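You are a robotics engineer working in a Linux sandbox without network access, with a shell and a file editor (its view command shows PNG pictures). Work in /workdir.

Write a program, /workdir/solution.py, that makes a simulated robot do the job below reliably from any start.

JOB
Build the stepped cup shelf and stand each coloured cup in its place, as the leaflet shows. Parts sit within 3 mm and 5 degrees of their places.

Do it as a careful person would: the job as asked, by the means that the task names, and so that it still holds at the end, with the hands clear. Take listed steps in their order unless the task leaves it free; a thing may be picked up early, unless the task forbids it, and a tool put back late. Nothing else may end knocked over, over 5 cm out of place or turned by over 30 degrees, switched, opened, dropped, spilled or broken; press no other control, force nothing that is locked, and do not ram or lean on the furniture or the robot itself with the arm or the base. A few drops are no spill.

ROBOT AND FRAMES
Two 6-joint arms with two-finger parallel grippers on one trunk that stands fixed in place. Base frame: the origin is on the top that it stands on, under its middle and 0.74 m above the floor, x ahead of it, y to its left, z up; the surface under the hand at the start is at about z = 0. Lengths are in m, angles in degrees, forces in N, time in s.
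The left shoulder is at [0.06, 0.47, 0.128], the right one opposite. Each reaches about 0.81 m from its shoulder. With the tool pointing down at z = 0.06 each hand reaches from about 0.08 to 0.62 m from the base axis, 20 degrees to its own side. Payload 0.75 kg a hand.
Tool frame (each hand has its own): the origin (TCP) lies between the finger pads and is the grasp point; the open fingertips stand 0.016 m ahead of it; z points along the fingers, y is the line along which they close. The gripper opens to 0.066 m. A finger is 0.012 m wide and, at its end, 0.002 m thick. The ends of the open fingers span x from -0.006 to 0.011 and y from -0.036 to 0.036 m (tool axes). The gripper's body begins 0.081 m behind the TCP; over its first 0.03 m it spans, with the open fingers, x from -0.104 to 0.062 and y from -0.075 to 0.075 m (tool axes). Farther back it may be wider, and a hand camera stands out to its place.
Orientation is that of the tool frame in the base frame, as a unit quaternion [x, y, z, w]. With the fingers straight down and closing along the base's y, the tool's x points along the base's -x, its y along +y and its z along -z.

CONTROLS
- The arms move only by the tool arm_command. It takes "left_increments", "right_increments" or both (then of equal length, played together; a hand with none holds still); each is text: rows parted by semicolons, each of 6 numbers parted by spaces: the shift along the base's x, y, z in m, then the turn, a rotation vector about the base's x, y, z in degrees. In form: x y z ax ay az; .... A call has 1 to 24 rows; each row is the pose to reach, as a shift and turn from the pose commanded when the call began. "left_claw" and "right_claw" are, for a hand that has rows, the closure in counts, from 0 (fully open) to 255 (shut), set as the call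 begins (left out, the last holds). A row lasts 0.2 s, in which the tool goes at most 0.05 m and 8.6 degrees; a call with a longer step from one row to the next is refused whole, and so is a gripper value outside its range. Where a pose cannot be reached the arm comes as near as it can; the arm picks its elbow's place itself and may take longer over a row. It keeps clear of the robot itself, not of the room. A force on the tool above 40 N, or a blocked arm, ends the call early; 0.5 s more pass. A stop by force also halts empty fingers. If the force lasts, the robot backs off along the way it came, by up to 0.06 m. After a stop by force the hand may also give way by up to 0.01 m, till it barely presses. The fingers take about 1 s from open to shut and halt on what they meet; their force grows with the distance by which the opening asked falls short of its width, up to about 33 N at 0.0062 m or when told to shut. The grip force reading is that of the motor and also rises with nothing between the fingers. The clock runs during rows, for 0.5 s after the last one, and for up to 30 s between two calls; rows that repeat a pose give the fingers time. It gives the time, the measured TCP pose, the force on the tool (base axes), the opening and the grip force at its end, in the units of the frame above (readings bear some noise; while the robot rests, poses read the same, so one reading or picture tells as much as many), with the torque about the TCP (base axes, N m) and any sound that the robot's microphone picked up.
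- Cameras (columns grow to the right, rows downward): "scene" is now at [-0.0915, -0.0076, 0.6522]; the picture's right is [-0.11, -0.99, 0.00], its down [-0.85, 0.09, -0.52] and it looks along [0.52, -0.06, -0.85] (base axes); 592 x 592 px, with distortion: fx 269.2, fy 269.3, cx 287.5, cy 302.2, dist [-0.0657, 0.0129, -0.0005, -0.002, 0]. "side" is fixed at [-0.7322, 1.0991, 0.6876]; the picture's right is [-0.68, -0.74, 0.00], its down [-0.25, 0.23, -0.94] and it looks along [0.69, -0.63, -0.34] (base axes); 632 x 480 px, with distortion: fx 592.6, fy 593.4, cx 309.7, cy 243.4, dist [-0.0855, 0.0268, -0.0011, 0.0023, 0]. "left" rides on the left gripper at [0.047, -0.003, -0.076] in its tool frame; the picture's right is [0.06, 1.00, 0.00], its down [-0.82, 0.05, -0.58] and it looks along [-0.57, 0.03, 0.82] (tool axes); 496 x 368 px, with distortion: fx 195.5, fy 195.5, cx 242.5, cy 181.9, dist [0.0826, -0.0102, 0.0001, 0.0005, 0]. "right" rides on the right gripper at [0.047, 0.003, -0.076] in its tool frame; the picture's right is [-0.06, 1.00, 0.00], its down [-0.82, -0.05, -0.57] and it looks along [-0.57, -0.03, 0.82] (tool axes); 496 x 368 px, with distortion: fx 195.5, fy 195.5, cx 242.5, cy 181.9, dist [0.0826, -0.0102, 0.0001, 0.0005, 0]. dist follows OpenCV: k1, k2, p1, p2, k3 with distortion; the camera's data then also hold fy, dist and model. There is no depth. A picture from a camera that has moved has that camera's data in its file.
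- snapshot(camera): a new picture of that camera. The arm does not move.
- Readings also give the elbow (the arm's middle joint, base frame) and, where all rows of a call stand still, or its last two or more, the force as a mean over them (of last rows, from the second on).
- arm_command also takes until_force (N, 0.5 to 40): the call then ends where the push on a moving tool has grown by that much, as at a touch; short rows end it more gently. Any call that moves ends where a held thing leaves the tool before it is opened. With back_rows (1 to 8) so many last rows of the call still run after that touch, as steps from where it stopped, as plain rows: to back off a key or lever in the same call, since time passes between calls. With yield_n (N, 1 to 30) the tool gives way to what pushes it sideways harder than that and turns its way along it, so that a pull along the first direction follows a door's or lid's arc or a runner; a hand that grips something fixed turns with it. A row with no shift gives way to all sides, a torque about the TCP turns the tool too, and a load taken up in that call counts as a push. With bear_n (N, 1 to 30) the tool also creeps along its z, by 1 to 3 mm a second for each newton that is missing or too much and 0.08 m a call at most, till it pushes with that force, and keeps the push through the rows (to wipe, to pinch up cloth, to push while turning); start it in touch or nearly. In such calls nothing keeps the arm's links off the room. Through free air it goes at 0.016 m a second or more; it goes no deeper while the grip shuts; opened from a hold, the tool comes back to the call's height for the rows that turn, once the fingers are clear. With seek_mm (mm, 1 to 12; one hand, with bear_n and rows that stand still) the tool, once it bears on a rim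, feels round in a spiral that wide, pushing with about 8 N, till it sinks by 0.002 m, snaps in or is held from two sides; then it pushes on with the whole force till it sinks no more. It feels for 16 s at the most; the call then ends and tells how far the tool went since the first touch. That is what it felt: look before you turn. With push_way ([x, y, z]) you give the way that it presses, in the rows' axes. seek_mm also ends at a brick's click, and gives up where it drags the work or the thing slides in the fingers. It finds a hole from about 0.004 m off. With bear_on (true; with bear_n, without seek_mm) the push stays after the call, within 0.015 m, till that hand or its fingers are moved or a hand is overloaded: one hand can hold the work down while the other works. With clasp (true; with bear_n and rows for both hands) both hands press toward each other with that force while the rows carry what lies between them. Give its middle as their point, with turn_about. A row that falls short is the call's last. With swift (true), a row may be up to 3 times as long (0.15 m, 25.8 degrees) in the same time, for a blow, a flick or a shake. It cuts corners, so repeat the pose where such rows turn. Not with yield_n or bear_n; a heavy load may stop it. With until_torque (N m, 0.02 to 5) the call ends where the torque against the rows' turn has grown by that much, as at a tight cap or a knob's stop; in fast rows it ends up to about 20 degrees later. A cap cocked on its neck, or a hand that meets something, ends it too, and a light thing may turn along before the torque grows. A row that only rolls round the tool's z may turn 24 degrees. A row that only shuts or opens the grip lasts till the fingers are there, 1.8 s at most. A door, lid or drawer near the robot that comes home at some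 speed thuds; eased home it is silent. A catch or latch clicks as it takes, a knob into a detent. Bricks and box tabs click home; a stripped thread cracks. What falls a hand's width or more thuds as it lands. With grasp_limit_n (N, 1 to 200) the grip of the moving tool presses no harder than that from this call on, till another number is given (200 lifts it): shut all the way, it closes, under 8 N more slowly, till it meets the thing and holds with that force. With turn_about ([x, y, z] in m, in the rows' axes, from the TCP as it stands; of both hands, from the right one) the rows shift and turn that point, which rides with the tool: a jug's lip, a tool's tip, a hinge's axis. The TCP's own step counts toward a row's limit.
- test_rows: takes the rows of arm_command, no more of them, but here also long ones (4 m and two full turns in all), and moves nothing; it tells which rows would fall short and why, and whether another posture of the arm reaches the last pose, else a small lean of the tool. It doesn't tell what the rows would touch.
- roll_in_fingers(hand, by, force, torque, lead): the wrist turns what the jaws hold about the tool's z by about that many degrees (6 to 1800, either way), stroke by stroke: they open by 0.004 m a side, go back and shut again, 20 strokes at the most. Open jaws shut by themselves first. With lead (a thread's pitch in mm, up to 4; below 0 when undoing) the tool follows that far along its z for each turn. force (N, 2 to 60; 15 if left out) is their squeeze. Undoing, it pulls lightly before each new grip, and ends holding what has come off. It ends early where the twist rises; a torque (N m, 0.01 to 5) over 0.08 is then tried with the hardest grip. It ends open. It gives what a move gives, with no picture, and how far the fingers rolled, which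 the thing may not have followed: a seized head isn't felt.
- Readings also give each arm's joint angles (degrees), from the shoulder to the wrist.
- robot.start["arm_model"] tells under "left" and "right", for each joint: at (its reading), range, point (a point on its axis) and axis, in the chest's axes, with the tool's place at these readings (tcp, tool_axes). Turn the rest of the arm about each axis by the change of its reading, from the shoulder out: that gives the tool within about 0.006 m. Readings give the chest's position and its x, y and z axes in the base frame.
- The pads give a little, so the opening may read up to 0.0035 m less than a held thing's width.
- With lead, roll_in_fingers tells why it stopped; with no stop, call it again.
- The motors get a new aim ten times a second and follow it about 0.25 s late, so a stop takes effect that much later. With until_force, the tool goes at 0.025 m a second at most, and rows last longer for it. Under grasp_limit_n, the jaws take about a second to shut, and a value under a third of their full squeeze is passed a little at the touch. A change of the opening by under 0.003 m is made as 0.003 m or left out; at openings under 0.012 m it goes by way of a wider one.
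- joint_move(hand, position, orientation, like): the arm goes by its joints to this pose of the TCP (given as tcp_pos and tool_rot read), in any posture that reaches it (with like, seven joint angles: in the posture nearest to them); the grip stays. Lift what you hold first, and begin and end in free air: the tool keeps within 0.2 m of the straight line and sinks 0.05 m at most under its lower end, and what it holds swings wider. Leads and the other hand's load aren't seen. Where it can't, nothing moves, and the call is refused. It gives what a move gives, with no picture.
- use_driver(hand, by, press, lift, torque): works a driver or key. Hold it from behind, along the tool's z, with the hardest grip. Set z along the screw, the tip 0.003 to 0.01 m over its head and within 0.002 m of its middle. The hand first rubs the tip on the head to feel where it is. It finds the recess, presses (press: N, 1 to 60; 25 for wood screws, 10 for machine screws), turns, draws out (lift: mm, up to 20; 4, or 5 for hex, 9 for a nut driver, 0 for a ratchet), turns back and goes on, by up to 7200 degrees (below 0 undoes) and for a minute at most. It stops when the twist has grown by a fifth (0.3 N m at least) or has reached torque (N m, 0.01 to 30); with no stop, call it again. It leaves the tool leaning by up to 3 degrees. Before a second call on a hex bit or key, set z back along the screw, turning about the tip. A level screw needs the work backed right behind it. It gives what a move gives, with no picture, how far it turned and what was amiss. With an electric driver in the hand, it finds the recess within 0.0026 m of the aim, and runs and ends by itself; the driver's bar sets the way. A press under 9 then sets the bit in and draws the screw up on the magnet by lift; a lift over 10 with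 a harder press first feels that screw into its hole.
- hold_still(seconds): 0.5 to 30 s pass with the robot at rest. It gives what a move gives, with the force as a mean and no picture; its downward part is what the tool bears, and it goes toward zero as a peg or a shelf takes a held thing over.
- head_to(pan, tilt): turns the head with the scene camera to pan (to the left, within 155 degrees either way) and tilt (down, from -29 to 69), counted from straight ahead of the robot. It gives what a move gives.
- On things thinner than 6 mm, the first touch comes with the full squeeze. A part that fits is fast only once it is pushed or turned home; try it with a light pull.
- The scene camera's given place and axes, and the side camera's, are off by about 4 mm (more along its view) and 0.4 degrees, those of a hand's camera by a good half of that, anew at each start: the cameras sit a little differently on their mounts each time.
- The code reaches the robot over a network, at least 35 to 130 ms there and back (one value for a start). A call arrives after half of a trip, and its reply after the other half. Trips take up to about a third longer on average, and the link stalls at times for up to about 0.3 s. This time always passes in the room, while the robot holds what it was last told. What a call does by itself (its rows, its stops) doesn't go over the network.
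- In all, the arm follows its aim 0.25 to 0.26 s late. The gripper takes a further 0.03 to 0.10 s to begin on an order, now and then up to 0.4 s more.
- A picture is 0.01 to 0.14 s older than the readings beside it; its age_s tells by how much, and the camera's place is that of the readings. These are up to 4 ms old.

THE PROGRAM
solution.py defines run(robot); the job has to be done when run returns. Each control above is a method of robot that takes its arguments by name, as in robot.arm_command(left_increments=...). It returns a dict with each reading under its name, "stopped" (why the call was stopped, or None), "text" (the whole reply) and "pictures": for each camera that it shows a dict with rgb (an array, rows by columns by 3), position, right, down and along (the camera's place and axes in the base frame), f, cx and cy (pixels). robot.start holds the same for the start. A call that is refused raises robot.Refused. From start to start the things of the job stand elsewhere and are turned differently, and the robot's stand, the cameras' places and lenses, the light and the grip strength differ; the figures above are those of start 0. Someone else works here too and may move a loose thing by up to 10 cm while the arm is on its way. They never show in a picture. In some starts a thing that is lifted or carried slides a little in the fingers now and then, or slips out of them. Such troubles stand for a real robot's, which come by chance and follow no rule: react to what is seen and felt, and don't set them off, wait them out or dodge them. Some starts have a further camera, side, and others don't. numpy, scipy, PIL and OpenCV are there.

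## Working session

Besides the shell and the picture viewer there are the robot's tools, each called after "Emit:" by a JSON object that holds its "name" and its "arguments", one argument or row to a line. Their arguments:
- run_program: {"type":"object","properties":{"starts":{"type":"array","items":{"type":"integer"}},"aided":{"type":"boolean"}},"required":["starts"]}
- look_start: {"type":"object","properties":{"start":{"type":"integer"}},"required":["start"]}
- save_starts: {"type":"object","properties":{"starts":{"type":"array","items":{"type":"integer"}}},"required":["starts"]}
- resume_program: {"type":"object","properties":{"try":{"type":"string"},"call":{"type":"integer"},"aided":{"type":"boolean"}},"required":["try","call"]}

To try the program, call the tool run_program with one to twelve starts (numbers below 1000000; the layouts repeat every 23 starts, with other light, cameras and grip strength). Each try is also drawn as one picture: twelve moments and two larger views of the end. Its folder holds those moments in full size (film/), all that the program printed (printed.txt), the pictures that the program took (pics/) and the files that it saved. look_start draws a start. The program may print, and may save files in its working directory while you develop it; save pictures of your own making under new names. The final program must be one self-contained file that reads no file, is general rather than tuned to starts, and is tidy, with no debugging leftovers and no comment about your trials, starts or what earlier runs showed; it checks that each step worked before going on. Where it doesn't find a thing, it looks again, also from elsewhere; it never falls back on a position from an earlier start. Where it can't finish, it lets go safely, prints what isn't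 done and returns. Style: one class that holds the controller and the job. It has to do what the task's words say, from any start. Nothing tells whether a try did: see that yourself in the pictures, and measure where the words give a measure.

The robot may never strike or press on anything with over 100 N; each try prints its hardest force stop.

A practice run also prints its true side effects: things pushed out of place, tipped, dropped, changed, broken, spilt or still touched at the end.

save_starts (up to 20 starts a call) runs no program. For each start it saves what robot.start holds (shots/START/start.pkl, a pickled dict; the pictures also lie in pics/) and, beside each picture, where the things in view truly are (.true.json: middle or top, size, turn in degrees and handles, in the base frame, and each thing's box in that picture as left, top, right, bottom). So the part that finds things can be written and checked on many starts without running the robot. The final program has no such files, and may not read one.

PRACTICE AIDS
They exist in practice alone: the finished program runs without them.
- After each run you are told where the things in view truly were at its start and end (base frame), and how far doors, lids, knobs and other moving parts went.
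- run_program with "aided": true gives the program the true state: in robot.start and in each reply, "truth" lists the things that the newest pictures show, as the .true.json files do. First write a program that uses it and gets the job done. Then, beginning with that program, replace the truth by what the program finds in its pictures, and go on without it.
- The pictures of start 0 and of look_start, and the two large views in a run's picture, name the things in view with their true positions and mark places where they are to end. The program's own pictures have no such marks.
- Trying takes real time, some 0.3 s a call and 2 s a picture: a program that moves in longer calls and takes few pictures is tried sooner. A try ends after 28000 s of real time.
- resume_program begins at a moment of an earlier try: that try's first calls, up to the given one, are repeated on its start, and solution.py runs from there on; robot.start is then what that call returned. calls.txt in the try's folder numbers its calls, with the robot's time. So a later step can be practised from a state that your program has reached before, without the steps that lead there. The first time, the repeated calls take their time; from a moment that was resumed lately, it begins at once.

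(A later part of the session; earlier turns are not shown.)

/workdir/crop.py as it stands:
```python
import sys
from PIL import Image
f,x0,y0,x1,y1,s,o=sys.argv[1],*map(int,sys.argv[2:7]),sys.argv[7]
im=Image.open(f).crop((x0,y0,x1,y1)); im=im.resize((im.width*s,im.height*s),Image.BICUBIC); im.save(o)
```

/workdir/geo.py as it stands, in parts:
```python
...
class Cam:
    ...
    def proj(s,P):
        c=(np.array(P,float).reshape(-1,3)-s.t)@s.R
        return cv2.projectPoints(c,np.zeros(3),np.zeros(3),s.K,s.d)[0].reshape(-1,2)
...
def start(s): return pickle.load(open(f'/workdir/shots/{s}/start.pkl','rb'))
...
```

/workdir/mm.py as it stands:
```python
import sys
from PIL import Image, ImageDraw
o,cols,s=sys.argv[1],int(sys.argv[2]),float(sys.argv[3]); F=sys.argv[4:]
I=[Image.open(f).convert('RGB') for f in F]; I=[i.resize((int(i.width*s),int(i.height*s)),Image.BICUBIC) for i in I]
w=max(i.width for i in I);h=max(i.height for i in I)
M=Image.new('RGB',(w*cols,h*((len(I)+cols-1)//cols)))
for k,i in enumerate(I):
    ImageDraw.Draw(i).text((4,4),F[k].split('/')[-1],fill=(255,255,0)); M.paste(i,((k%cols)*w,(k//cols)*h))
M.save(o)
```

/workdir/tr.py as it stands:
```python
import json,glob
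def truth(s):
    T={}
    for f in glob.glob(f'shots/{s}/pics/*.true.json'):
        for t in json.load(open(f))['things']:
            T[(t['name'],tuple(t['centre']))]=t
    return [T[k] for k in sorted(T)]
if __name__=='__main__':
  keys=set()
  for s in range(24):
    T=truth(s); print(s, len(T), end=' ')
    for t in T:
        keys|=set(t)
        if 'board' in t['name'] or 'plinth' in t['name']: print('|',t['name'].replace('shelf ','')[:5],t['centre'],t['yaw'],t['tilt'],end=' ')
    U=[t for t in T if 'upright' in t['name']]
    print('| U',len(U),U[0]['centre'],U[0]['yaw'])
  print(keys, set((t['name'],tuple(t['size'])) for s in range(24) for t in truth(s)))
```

```bash
cd /workdir; head -30 runs/005_start18/printed.txt | cut -c1-110; cd runs/005_start18/pics; ls *.png | tr '\n' ' '; python3 - <<'E'
import glob,cv2,numpy as np
F=sorted(glob.glob('*_right.png'))[1:11]
I=[cv2.resize(cv2.imread(f)[::-1,::-1][100:368,100:400],None,fx=2,fy=2,interpolation=cv2.INTER_CUBIC) for f in F]
for i,f in zip(I,F): cv2.putText(i,f,(5,15),0,0.5,(0,255,255))
cv2.imwrite('/workdir/v/a.png',np.vstack([np.hstack(I[0:3]),np.hstack(I[3:6]),np.hstack([I[7],I[8],I[9]])]))
E
```

```text
left t 3.2 cmd [0.3  0.4  0.25] err [ 1.4 -1.1  7.1] [-1.03 -0.11  0.23] F [3.5, -1.7, 2.4] w 0.066 None []
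right t 5.7 cmd [ 0.42 -0.2   0.25] err [ 2.  -1.6 -2.7] [-0.33  0.11  0.05] F [3.1, 2.3, 1.5] w 0.066 None []
right t 7.9 cmd [ 0.6066 -0.235   0.2345] err [-1.4082 -0.8    -9.1271] [-0.13  0.77  0.71] F [-6.4, -2.7, -0.
right t 9.3 cmd [ 0.6066 -0.155   0.2345] err [-0.5082 -2.5    -9.0271] [-0.59  0.51  0.59] F [-5.7, -5.3, -1.
right t 10.8 cmd [ 0.6064 -0.0726  0.2345] err [ 0.9465 -2.8239 -9.5271] [-0.39  0.76  0.17] F [-7.8, -6.6, -1
right t 12.2 cmd [ 0.5651 -0.0726  0.1602] err [  4.0715  -4.5239 -19.8521] [-1.17  1.19  0.29] F [6.7, 6.3, -
right t 13.6 cmd [ 0.5654 -0.155   0.1602] err [  0.6168  -0.4    -16.7521] [-0.96  0.77  0.78] F [5.1, 5.3, -
right t 15.0 cmd [ 0.5654 -0.235   0.1602] err [ -2.6832   0.4    -11.8521] [-0.74  0.77  0.64] F [4.9, 4.9, -
right t 16.4 cmd [ 0.5266 -0.215   0.0902] err [ 1.4168 -2.8     1.7479] [ 0.09 -0.41  0.31] F [0.2, -0.6, 2.0
right t 17.7 cmd [ 0.5266 -0.175   0.0902] err [-2.0832 -5.8    -3.3521] [-0.22  0.    0.4 ] F [-4.1, -4.8, 1.
right t 19.5 cmd [ 0.5284 -0.0364  0.0945] err [ 0.1624 -5.4026 -6.0271] [-0.26  0.31  0.18] F [-4.0, -5.4, 1.
right t 20.5 cmd [ 0.5209 -0.0356  0.0814] err [-1.3843 -0.0672 -5.9021] [-0.07 -0.05  0.5 ] F [1.7, 1.8, 0.9]
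right t 22.6 cmd [ 0.42 -0.1   0.2 ] err [-0.8  2.3 -7.4] [-0.71  0.18  0.24] F [2.8, 5.7, -0.4] w 0.066 None 
right t 25.1 cmd [ 0.33 -0.25  0.2 ] err [-1.1  1.5 -6.3] [-0.46  0.34  0.11] F [1.5, 1.9, -2.1] w 0.066 None 
right t 26.7 cmd [ 0.36 -0.15  0.16] err [-0.6 -4.7 -3.7] [-0.34  0.11  0.11] F [-3.7, -5.1, -0.9] w 0.066 Non
right t 28.3 cmd [ 0.25 -0.15  0.2 ] err [ 5.4  1.9 -5.8] [-0.6  -0.3  -0.13] F [4.9, 5.4, 1.2] w 0.066 None [
right t 29.9 cmd [ 0.25 -0.15  0.1 ] err [-0.6 -1.  -2.9] [-0.46  0.    0.  ] F [3.5, 5.1, -0.1] w 0.066 None 
right t 31.2 cmd [ 0.2  -0.15  0.08] err [-0.4 -2.7 -1.6] [-0.46 -0.34 -0.11] F [2.3, 5.0, -0.7] w 0.066 None 
right t 32.4 cmd [ 0.16 -0.15  0.06] err [ 0.6 -2.8 -1.4] [-0.46 -0.46 -0.23] F [2.3, 4.0, -0.3] w 0.066 None 
right t 35.8 cmd [ 0.25 -0.15  0.15] err [-4.4 -2.2 -0.1] [-0.08  1.38  0.16] F [-3.1, -4.1, -1.0] w 0.066 Non
right t 37.4 cmd [ 0.25 -0.1   0.06] err [-0.1 -5.3 -1.6] [-0.32  1.46 -0.16] F [-2.5, -6.0, -0.3] w 0.066 Non
right t 44.2 cmd [ 0.25 -0.2   0.06] err [-3.2  0.1 -1.3] [-2.19 -0.08  0.65] F [2.6, 5.4, -1.7] w 0.066 None 
right t 47.6 cmd [ 0.38 -0.33  0.08] err [-6.3 -1.2 -0.5] [ 0.11 -0.11  0.23] F [-4.1, -1.6, -1.0] w 0.066 Non
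right t 51.3 cmd [ 0.38 -0.4   0.16] err [-1.1 -1.2 -3.7] [ 0.78  1.99 -0.84] F [3.7, 0.1, -1.1] w 0.066 None 
right t 54.9 cmd [ 0.38 -0.4   0.08] err [-1.7  0.9 -0.2] [0.34 0.46 0.57] F [5.2, 1.7, -0.2] w 0.066 None []
right t 56.5 cmd [ 0.28 -0.4   0.08] err [-0.7 -3.7  2.4] [ 0.46 -0.11 -0.23] F [4.7, 1.0, -0.4] w 0.066 None 
right t 58.4 cmd [ 0.34 -0.52  0.08] err [-4.   2.5  2.8] [0.69 0.11 0.11] F [-4.2, 1.1, -1.2] w 0.066 None []
right t 62.0 cmd [ 0.34 -0.5   0.16] err [-4.3 -1.5 -2.4] [ 1.2   2.56 -0.86] F [0.6, -0.6, -3.4] w 0.066 None
right t 65.6 cmd [ 0.3  -0.5   0.25] err [-0.6  1.8 -1.7] [0.69 1.03 0.69] F [0.5, 1.4, -2.7] w 0.066 None []
left t 68.7 cmd [0.42 0.1  0.25] err [-1.8  2.3 -2.7] [ 0.55  0.55 -0.62] F [-2.9, 5.8, -2.0] w 0.066 None []
000_left.png 000_right.png 000_scene.png 000_side.png 005_right.png 007_right.png 010_right.png 012_right.png 014_right.png 016_right.png 019_right.png 021_right.png 023_right.png 025_right.png 030_right.png 033_right.png 035_right.png 037_right.png 039_right.png 042_right.png 044_right.png 048_right.png 050_right.png 053_right.png 055_right.png 058_right.png 060_right.png 063_right.png 065_scene.png 069_left.png 071_left.png 073_left.png 075_left.png 078_left.png 080_left.png 085_left.png 088_left.png 090_left.png 094_left.png 096_left.png 099_left.png 101_left.png 
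```

View /workdir/v/a.png

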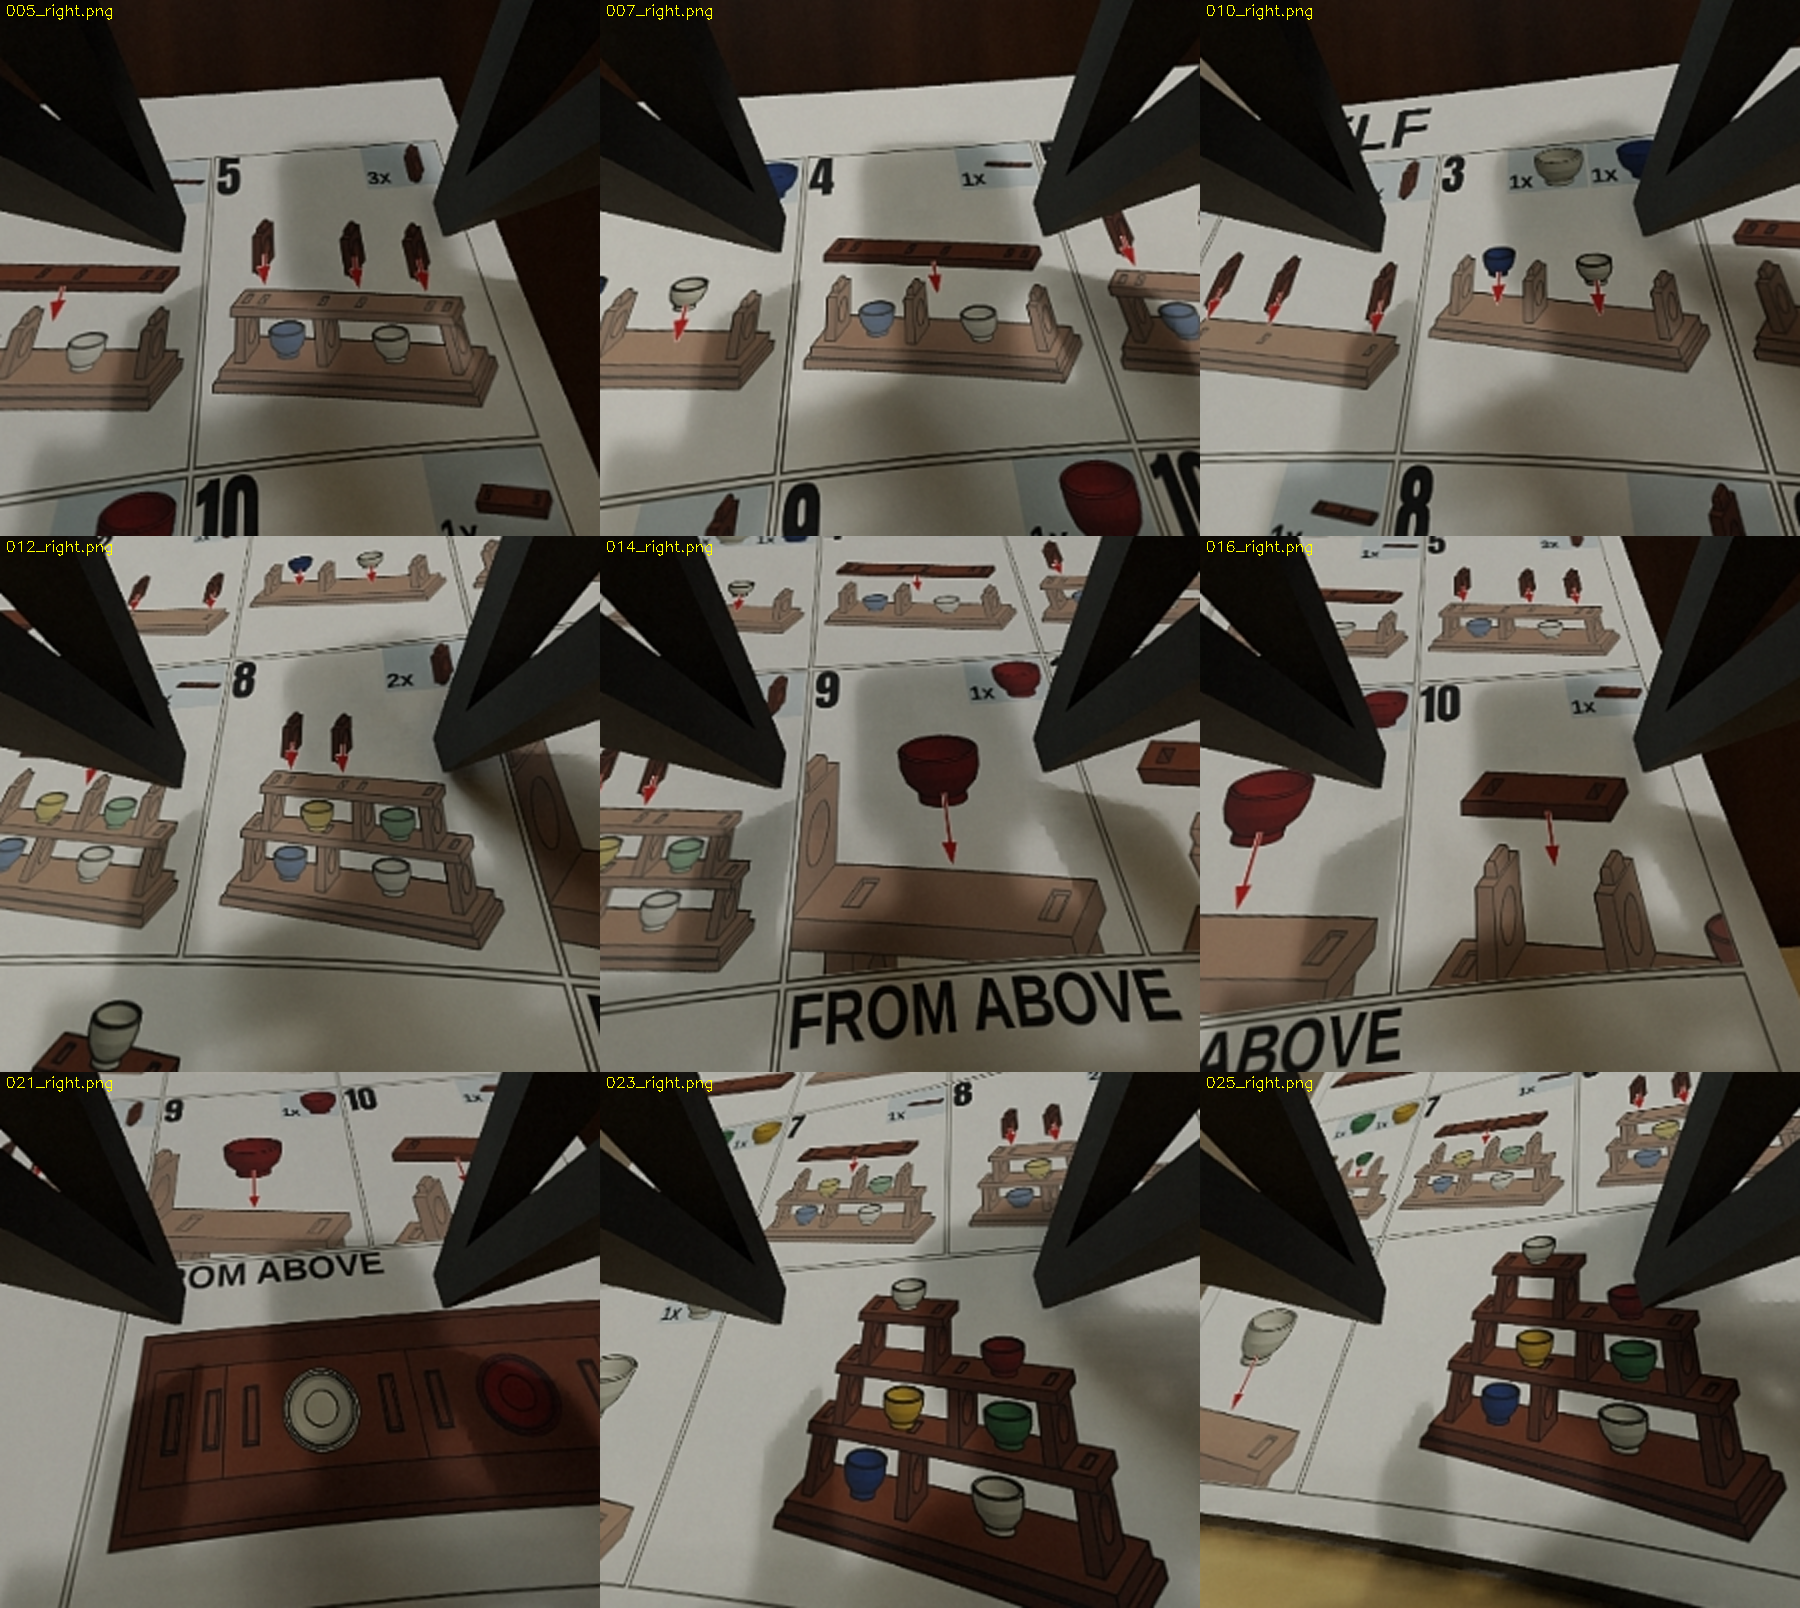

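```bash
cd /workdir/runs/005_start18/pics; python3 /workdir/mm.py /workdir/v/a.png 3 1.25 030_right.png 033_right.png 039_right.png 044_right.png 050_right.png 053_right.png 055_right.png 060_right.png 063_right.png
```

```text
(no output)
```

View /workdir/v/a.png

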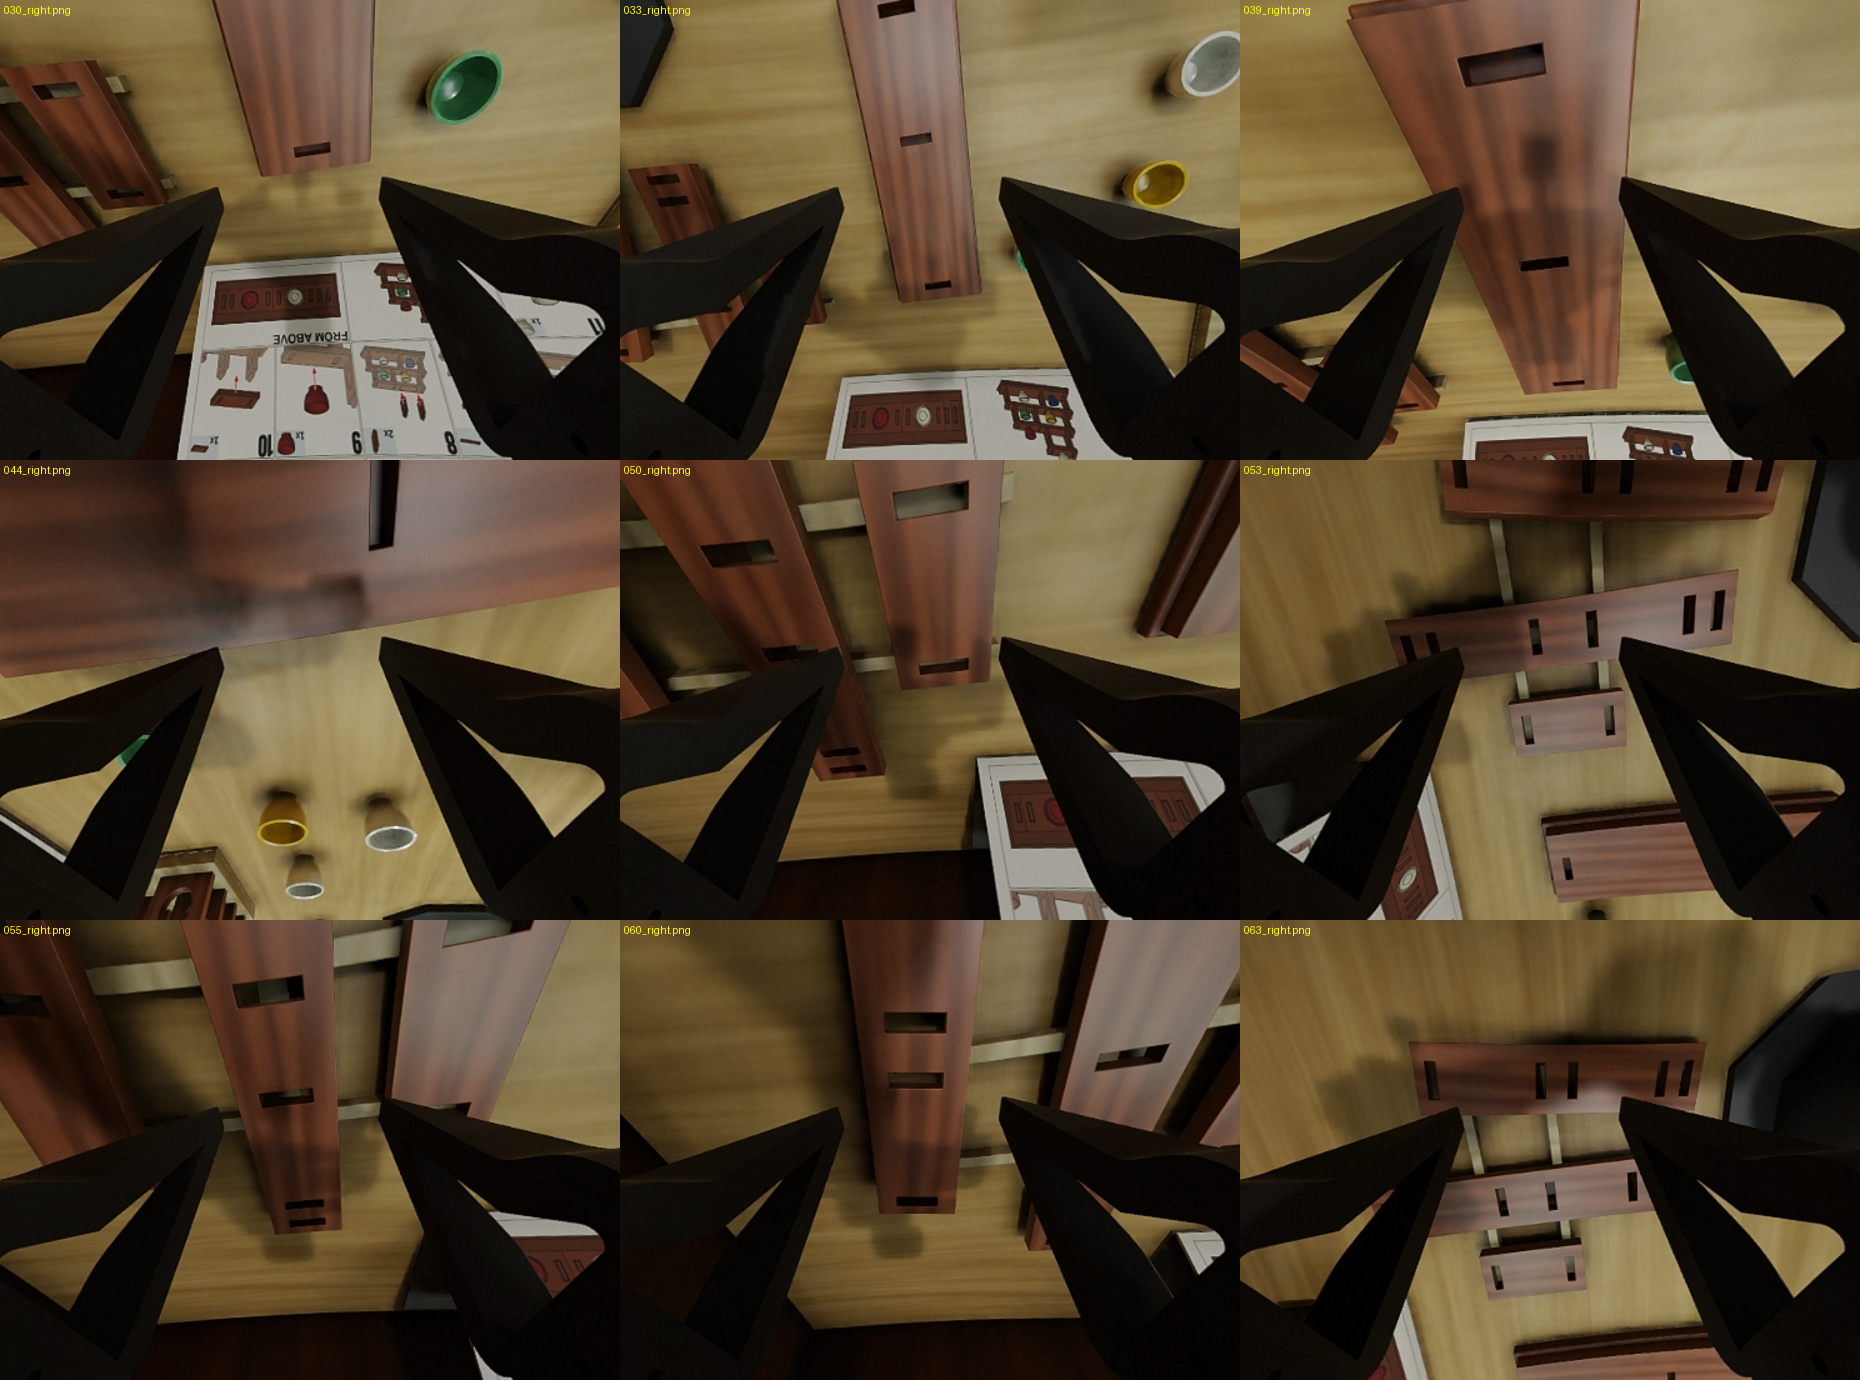

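```bash
cd /workdir; cat > rect1.py <<'E'
from geo import *
from tr import truth
def rect(c,centre,yaw,z,L,W,s=4):
    u=(np.arange(int(L*s))+.5)/s-L/2; v=W/2-(np.arange(int(W*s))+.5)/s; U,V=np.meshgrid(u,v)
    P=Rot.from_euler('z',yaw,degrees=True).apply(np.c_[U.ravel(),V.ravel(),0*U.ravel()]/1000)+[centre[0],centre[1],z]
    uv=c.proj(P).astype(np.float32).reshape(*U.shape,2)
    return cv2.remap(c.rgb,uv[...,0],uv[...,1],cv2.INTER_CUBIC)
if __name__=='__main__':
  out=[]
  for name in ('shelf plinth','long shelf board','medium shelf board'):
    acc=[];ref=None
    for s in range(40):
        t=[t for t in truth(s) if t['name']==name]
        if not t or t[0]['tilt']: continue
        t=t[0]; c=Cam(start(s)['pictures']['scene'])
        im=rect(c,t['centre'],t['yaw'],t['foot_top_z'][1],360,140,4).astype(np.float32)
        if abs(abs(t['yaw'])-90)>20 and name!='medium shelf board': continue
        acc.append(im)
    out.append(acc[0]); out.append(acc[2])
  cv2.imwrite('v/a.png',np.vstack([o[80:-80] for o in out[::2]])[:,:,::-1]*1.5)
E
python3 rect1.py
```

```text
[ WARN:0@31.151] global loadsave.cpp:1063 imwrite_ Unsupported depth image for selected encoder is fallbacked to CV_8U.
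```

View /workdir/v/a.png

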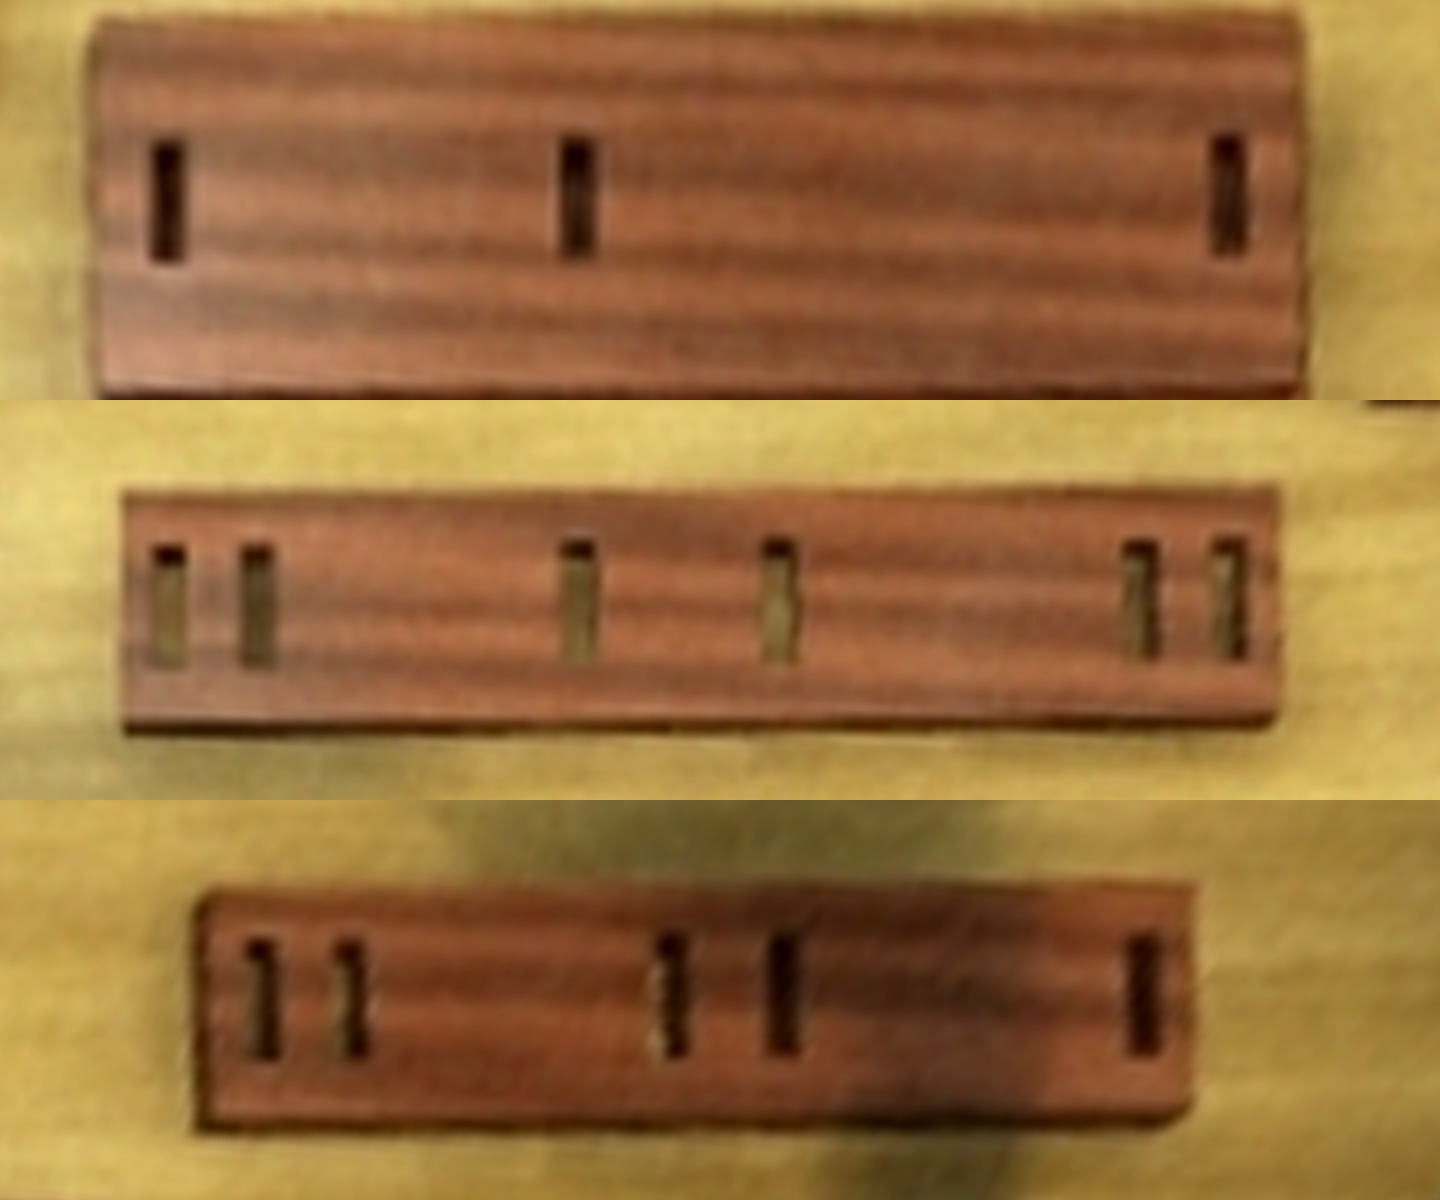

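```bash
cd /workdir
python3 - <<'E'
from geo import *
d=start(0)
def chain(m,q):
    T=np.eye(4)
    for p,a,q0,qq in zip(m['point'],m['axis'],m['at'],q):
        a=np.array(a)
        if not a.any(): continue
        R=Rot.from_rotvec(a/np.linalg.norm(a)*np.radians(qq-q0)).as_matrix(); M=np.eye(4); M[:3,:3]=R; M[:3,3]=p-R@p; T=T@M
        yield T
for s in (0,5):
 d=start(s)
 for h in ('left','right'):
    m=d['arm_model'][h]; Ts=list(chain(m,np.zeros(7))); idx=[0,1,3,4,5,6]
    for T,i in zip(Ts,idx): print(h,i,T[:3,:3]@m['point'][i]+T[:3,3],T[:3,:3]@m['axis'][i])
    print(T[:3,:3]@m['tcp']+T[:3,3],(T[:3,:3]@np.array(m['tool_axes']).T).T.ravel())
st,log=pickle.load(open('runs/005_start18/log.pkl','rb'))
for n,k,r,c in log[::6]:
    if n!='arm_command': continue
    for h in ('left','right'):
        m=st['arm_model'][h]; T=list(chain(m,r[h+'_joint angles']))[-1]
        print(h,r[h+'_joint angles'],(T[:3,:3]@m['tcp']+T[:3,3]+r['chest position']-r[h+'_tcp_pos'])*1000,r['chest position'])
E
```

```text
left 0 [ 0.06   0.47  -0.048] [ 0.  0. -1.]
left 1 [0.06 0.47 0.  ] [ 0.  1. -0.]
left 3 [0.1195 0.47   0.3   ] [0. 1. 0.]
left 4 [0.1195 0.47   0.5   ] [ 0.0001 -0.     -1.    ]
left 5 [0.1195 0.47   0.6   ] [ 0.0001  1.     -0.0001]
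left 6 [0.1195 0.47   0.7048] [ 0.0001 -0.0002 -1.    ]
[0.1194 0.47   0.7998] [ 1.     -0.0008  0.0009  0.0008  1.     -0.0001 -0.0009  0.0002  1.    ]
right 0 [ 0.06  -0.47  -0.048] [0. 0. 1.]
right 1 [ 0.06 -0.47  0.  ] [0. 1. 0.]
right 3 [ 0.1196 -0.47    0.3   ] [0. 1. 0.]
right 4 [ 0.1196 -0.47    0.5   ] [ 0. -0.  1.]
right 5 [ 0.1196 -0.47    0.6   ] [0. 1. 0.]
right 6 [ 0.1196 -0.4701  0.7047] [0.0001 0.     1.    ]
[ 0.1196 -0.47    0.7997] [ 1.      0.0007  0.0007 -0.0008  1.     -0.     -0.0007  0.      1.    ]
left 0 [ 0.06   0.47  -0.048] [ 0.  0. -1.]
left 1 [0.06 0.47 0.  ] [-0.0001  1.     -0.    ]
left 3 [0.1195 0.4701 0.3   ] [-0.0001  1.     -0.    ]
left 4 [0.1195 0.47   0.5   ] [ 0.0001  0.     -1.    ]
left 5 [0.1195 0.4701 0.6   ] [-0.0001  1.      0.    ]
left 6 [0.1194 0.47   0.7048] [ 0.  0. -1.]
[0.1194 0.47   0.7998] [ 1.     -0.0006  0.0009  0.0007  1.      0.     -0.0008 -0.      1.    ]
right 0 [ 0.06  -0.47  -0.048] [0. 0. 1.]
right 1 [ 0.06 -0.47  0.  ] [ 0.  1. -0.]
right 3 [ 0.1196 -0.47    0.3   ] [ 0.  1. -0.]
right 4 [ 0.1197 -0.47    0.5   ] [0.0001 0.     1.0001]
right 5 [ 0.1196 -0.47    0.6   ] [-0.  1. -0.]
right 6 [ 0.1196 -0.47    0.7047] [0.0001 0.     1.    ]
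[ 0.1195 -0.47    0.7997] [ 1.      0.0009  0.0007 -0.0009  1.     -0.     -0.0007  0.      1.    ]
left [15.7, -20.3, 0.0, 105.2, 1.0, 94.8, 15.9] [ 0.0019 -0.2027  0.256 ] [0.0001, 0.0001, 0.1283]
right [38.7, 0.2, 0.0, 84.0, 0.0, 96.9, 38.6] [ 0.2136 -0.0161  0.0136] [0.0001, 0.0001, 0.1283]
left [15.6, -20.4, 0.0, 105.3, 1.0, 94.8, 15.8] [0.3184 0.1601 0.4713] [0.0001, 0.0001, 0.1283]
right [43.2, 36.2, 0.0, 54.1, -39.0, 43.8, 48.1] [-0.0204 -0.0682  0.5506] [0.0001, 0.0001, 0.1283]
left [15.6, -20.5, 0.0, 105.4, 1.0, 94.9, 15.8] [-0.2249  0.196   0.5839] [0.0001, 0.0001, 0.1283]
right [35.0, 16.9, 0.0, 101.2, -72.4, 30.3, 89.6] [ 0.3181 -0.4161  0.3974] [0.0001, 0.0001, 0.1283]
left [15.6, -20.5, 0.0, 105.5, 1.0, 94.9, 15.8] [-0.2163  0.1773  0.1614] [0.0001, 0.0001, 0.1283]
right [50.6, 35.4, 0.0, 83.0, -73.5, 28.2, 90.1] [ 0.2981  0.0475 -0.0674] [0.0001, 0.0001, 0.1283]
left [15.5, -20.6, 0.0, 105.5, 1.1, 94.9, 15.8] [-0.0031  0.1215  0.7036] [0.0001, 0.0001, 0.1283]
right [46.5, 15.8, 0.0, 82.7, -0.1, 81.8, 46.4] [ 0.2271 -0.1714  0.3727] [0.0001, 0.0001, 0.1283]
left [15.5, -20.6, 0.0, 105.6, 1.1, 94.9, 15.7] [-0.1946  0.1021  0.1811] [0.0001, 0.0001, 0.1283]
right [66.5, 4.9, 0.0, 113.8, -0.4, 61.7, 66.7] [-0.0347  0.2681 -0.1055] [0.0001, 0.0001, 0.1283]
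left [15.5, -20.6, 0.0, 105.6, 1.1, 94.9, 15.7] [-0.0946  0.0021  0.0811] [0.0001, 0.0001, 0.1283]
right [61.9, 17.7, 0.0, 99.7, 1.2, 63.6, -28.5] [ 0.4474 -0.4014 -0.1611] [0.0001, 0.0001, 0.1283]
left [47.9, 57.5, 0.0, 13.4, -36.2, 63.9, 41.5] [0.6403 0.442  1.2487] [0.0001, 0.0001, 0.1283]
right [-7.3, -21.6, 0.0, 107.7, 0.6, 94.8, -7.9] [0.0738 0.186  0.2545] [0.0001, 0.0001, 0.1283]
left [52.4, 35.3, 0.0, 82.5, -70.9, 43.6, 97.1] [-0.1591  0.195  -0.3388] [0.0001, 0.0001, 0.1283]
right [-7.3, -21.6, 0.0, 107.6, 0.6, 94.8, -7.8] [ 0.1837  0.0462 -0.0282] [0.0001, 0.0001, 0.1283]
left [-3.5, -4.9, 0.0, 118.4, 0.9, 57.6, -86.6] [-0.1907  0.3039  0.0654] [0.0001, 0.0001, 0.1283]
right [-7.4, -21.7, 0.0, 107.5, 0.6, 94.8, -7.8] [ 0.2297 -0.0848  0.2115] [0.0001, 0.0001, 0.1283]
```

```bash
cd /workdir; cat > kin.py <<'E'
import numpy as np
from scipy.spatial.transform import Rotation as Rot
SIDE={'left':1,'right':-1}
def pose(p=(0,0,0),x=0,y=0,z=0):
    T=np.eye(4); T[:3,:3]=Rot.from_euler('xyz',[x,y,z],degrees=True).as_matrix(); T[:3,3]=p; return T
def frames(h,q):
    T=pose((0.06,0.47*SIDE[h],0.128)); out=[]
    for link,ax,a in zip([(0,0,0),(0,0,0),(0.05955,0,0.3),(0,0,0.2),(0,0,0.1),(0,0,0.1998)],'zyyzyz',q):
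        T=T@pose(link,**{ax:a}); out.append(T)
    return out
def fk(h,q): return frames(h,q)[-1]
def ik(h,T):
    w=T[:3,3]-0.1998*T[:3,2]-(0.06,0.47*SIDE[h],0.128); r=np.hypot(w[0],w[1]); d=np.linalg.norm(w); a=np.hypot(0.05955,0.3); k=np.degrees(np.arctan2(0.05955,0.3))
    bend=np.degrees(np.arccos(np.clip((d*d-a*a-0.09)/(0.6*a),-1,1)))
    q0=np.degrees(np.arctan2(w[1],w[0])); q1=np.degrees(np.arctan2(r,w[2])-np.arctan2(0.3*np.sin(np.radians(bend)),a+0.3*np.cos(np.radians(bend))))-k; q2=bend+k
    R=pose(y=q1+q2,z=q0)[:3,:3].T@T[:3,:3]
    return np.array([q0,q1,q2,*Rot.from_matrix(R).as_euler('ZYZ',degrees=True)])
def tool(p,yaw=0,pitch=0): return pose(p,y=180-pitch,z=yaw)
def read(r,h):
    T=np.eye(4); T[:3,:3]=Rot.from_quat(r[h+'_tool_rot']).as_matrix(); T[:3,3]=r[h+'_tcp_pos']; return T
E
cat > base2.py <<'E'
import pickle
np.set_printoptions(precision=2, suppress=True, linewidth=160)
class B:
    def __init__(s,robot):
        s.r=robot; s.last=robot.start; s.log=[]
        s.cmd={h:read(s.last,h) for h in SIDE}
    def call(s,name,**k):
        r=getattr(s.r,name)(**k)
        if 'left_tcp_pos' in r: s.last=r
        s.log.append((name,k,r,{h:c.copy() for h,c in s.cmd.items()})); return r
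    def path(s,h,W,**k):
        while W:
            w,W=W[:24],W[24:]; C=s.cmd[h]
            rows=';'.join(' '.join('%.5f'%v for v in [*(T[:3,3]-C[:3,3]),*Rot.from_matrix(T[:3,:3]@C[:3,:3].T).as_rotvec(degrees=True)]) for T in w)
            s.cmd[h]=w[-1]
            r=s.call('arm_command',**{h+'_increments':rows},**k)
        return r
    def go(s,h,T,step=0.03,rstep=7,hold=0,**k):
        C=s.cmd[h]; rv=Rot.from_matrix(T[:3,:3]@C[:3,:3].T).as_rotvec(degrees=True); d=T[:3,3]-C[:3,3]
        n=int(max(1,np.ceil(np.linalg.norm(d)/step),np.ceil(np.linalg.norm(rv)/rstep))); W=[]
        for i in range(1,n+1):
            M=np.eye(4); M[:3,:3]=Rot.from_rotvec(rv*i/n,degrees=True).as_matrix()@C[:3,:3]; M[:3,3]=C[:3,3]+d*i/n; W.append(M)
        return s.path(h,W+[T]*hold,**k)
    def q(s,h): return ik(h,read(s.last,h))
    def snap(s,c): return s.call('snapshot',camera=c)
    def save(s): pickle.dump((s.r.start,s.log),open('log.pkl','wb'))
E
python3 - <<'E'
from geo import *
from kin import *
st,log=pickle.load(open('runs/005_start18/log.pkl','rb'))
for n,k,r,c in log[::12]:
    if n=='arm_command':
        for h in SIDE: print(r[h+'_joint angles'],ik(h,read(r,h)).round(2),np.abs(fk(h,ik(h,read(r,h)))-read(r,h)).max())
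E
cat kin.py base2.py > solution.py; cat >> solution.py <<'E'
def run(robot):
    b=B(robot)
    b.go('right',tool([0.3,-0.3,0.25],45)); b.go('right',tool([0.2,-0.25,0.12],90))
    for c in (0,64,128,192,255,0):
        b.go('right',b.cmd['right'],right_claw=c,hold=2); b.snap('right'); print(c,b.last['right_width'],b.last['right_grasp_force'],b.last['t'])
    b.go('right',tool([0.3,-0.45,0.25],0))
    b.go('left',tool([0.25,0.25,0.2],-45)); b.go('left',tool([0.19,0.12,0.10],-90))
    for c in (0,64,128,192,255,0):
        b.go('left',b.cmd['left'],left_claw=c,hold=2); b.snap('left'); print(c,b.last['left_width'])
        if c in (0,255): b.snap('scene'); b.snap('side')
    h='left'; T=tool([0.19,0.05,0.14],-90); q0=ik(h,T); b.go(h,T)
    for j in range(6):
        A=1.6 if j<3 else 4
        for a in np.r_[np.arange(1,9),np.arange(7,-9,-1),np.arange(-7,1)]/8*A:
            q=q0.copy(); q[j]+=a; b.go(h,fk(h,q))
        b.snap(h)
    b.save()
E
```

```text
[15.7, -20.3, 0.0, 105.2, 1.0, 94.8, 15.9] [-15.65 -20.36 105.21  -0.96  94.75 -15.96] 4.440892098500626e-16
[38.7, 0.2, 0.0, 84.0, 0.0, 96.9, 38.6] [38.69  0.14 84.01  0.05 96.84 38.58] 5.551115123125783e-16
[15.6, -20.5, 0.0, 105.4, 1.0, 94.9, 15.8] [-15.6  -20.49 105.42  -1.    94.79 -15.91] 3.3306690738754696e-16
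[35.0, 16.9, 0.0, 101.2, -72.4, 30.3, 89.6] [ 35.06  16.91 101.18 -72.38  30.32  89.6 ] 4.440892098500626e-16
[15.5, -20.6, 0.0, 105.5, 1.1, 94.9, 15.8] [-15.55 -20.57 105.52  -1.03  94.87 -15.87] 2.220446049250313e-16
[46.5, 15.8, 0.0, 82.7, -0.1, 81.8, 46.4] [46.55 15.85 82.63 -0.16 81.85 46.46] 3.3306690738754696e-16
[15.5, -20.6, 0.0, 105.6, 1.1, 94.9, 15.7] [-15.52 -20.61 105.54  -1.03  94.9  -15.84] 4.531965080989409e-16
[61.9, 17.7, 0.0, 99.7, 1.2, 63.6, -28.5] [ 61.94  17.7   99.59   1.27  63.68 -28.47] 2.220446049250313e-16
[47.9, 57.5, 0.0, 13.4, -36.2, 63.9, 41.5] [-47.96  57.21  14.09  36.34  63.7  -41.78] 4.440892098500626e-16
[-7.3, -21.6, 0.0, 107.7, 0.6, 94.8, -7.9] [ -7.32 -21.66 107.73   0.59  94.71  -7.85] 4.440892098500626e-16
[-3.5, -4.9, 0.0, 118.4, 0.9, 57.6, -86.6] [  3.46  -4.91 118.33  -0.93  57.66  86.66] 4.440892098500626e-16
[-7.4, -21.7, 0.0, 107.5, 0.6, 94.8, -7.8] [ -7.39 -21.75 107.51   0.62  94.78  -7.68] 3.3306690738754696e-16
```

Emit:
{"name": "run_program", "arguments": {
  "starts": [18],
  "aided": true
}}

```text
start 18: the program ran to its end; ended at 179 s after 234 calls; force stops 0; side effects: none; picture: runs/006_start18/film.png
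truly, at the start (base frame, m): shelf plinth middle [0.245, -0.153, 0.012], turned 3.0 degrees; shelf upright middle [0.401, 0.324, 0.044], turned -89.0 degrees; shelf upright middle [0.402, 0.274, 0.044], turned -89.0 degrees; shelf upright middle [0.403, 0.224, 0.044], turned -89.0 degrees; glazed cup middle [0.27, 0.442, 0.015], turned 124.0 degrees; glazed cup middle [0.188, 0.09, 0.015], turned 133.0 degrees; long shelf board middle [0.365, -0.408, 0.018], turned 2.0 degrees; shelf upright middle [0.404, 0.174, 0.044], turned -89.0 degrees; shelf upright middle [0.489, 0.326, 0.044], turned -89.0 degrees; shelf upright middle [0.49, 0.276, 0.044], turned -89.0 degrees; glazed cup middle [0.281, 0.069, 0.015], turned -30.0 degrees; glazed cup middle [0.345, -0.036, 0.015], turned -116.0 degrees; medium shelf board middle [0.314, -0.518, 0.017], turned -6.0 degrees; shelf upright middle [0.491, 0.226, 0.044], turned -89.0 degrees; shelf upright middle [0.491, 0.176, 0.044], turned -89.0 degrees; glazed cup middle [0.446, 0.448, 0.015], turned -45.0 degrees
truly, at the end (base frame, m): shelf plinth middle [0.245, -0.153, 0.012], turned 3.0 degrees; shelf upright middle [0.401, 0.324, 0.044], turned -89.0 degrees; shelf upright middle [0.402, 0.274, 0.044], turned -89.0 degrees; shelf upright middle [0.403, 0.224, 0.044], turned -89.0 degrees; glazed cup middle [0.27, 0.442, 0.015], turned 124.0 degrees; glazed cup middle [0.188, 0.09, 0.015], turned 133.0 degrees; long shelf board middle [0.365, -0.408, 0.018], turned 2.0 degrees; shelf upright middle [0.404, 0.174, 0.044], turned -89.0 degrees; shelf upright middle [0.489, 0.326, 0.044], turned -89.0 degrees; shelf upright middle [0.49, 0.276, 0.044], turned -89.0 degrees; glazed cup middle [0.281, 0.069, 0.015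], turned -30.0 degrees; glazed cup middle [0.345, -0.036, 0.015], turned -116.0 degrees; medium shelf board middle [0.314, -0.518, 0.017], turned -6.0 degrees; shelf upright middle [0.491, 0.226, 0.044], turned -89.0 degrees; shelf upright middle [0.491, 0.176, 0.044], turned -89.0 degrees; glazed cup middle [0.446, 0.448, 0.015], turned -45.0 degrees
0 0.066 0.1 5.1
64 0.049 0.1 6.7
128 0.033 0.0 8.1
192 0.016 0.2 9.6
255 0.0 25.5 11.0
0 0.066 0.1 13.0
0 0.066
64 0.049
128 0.033
192 0.016
255 0.0
0 0.066
```

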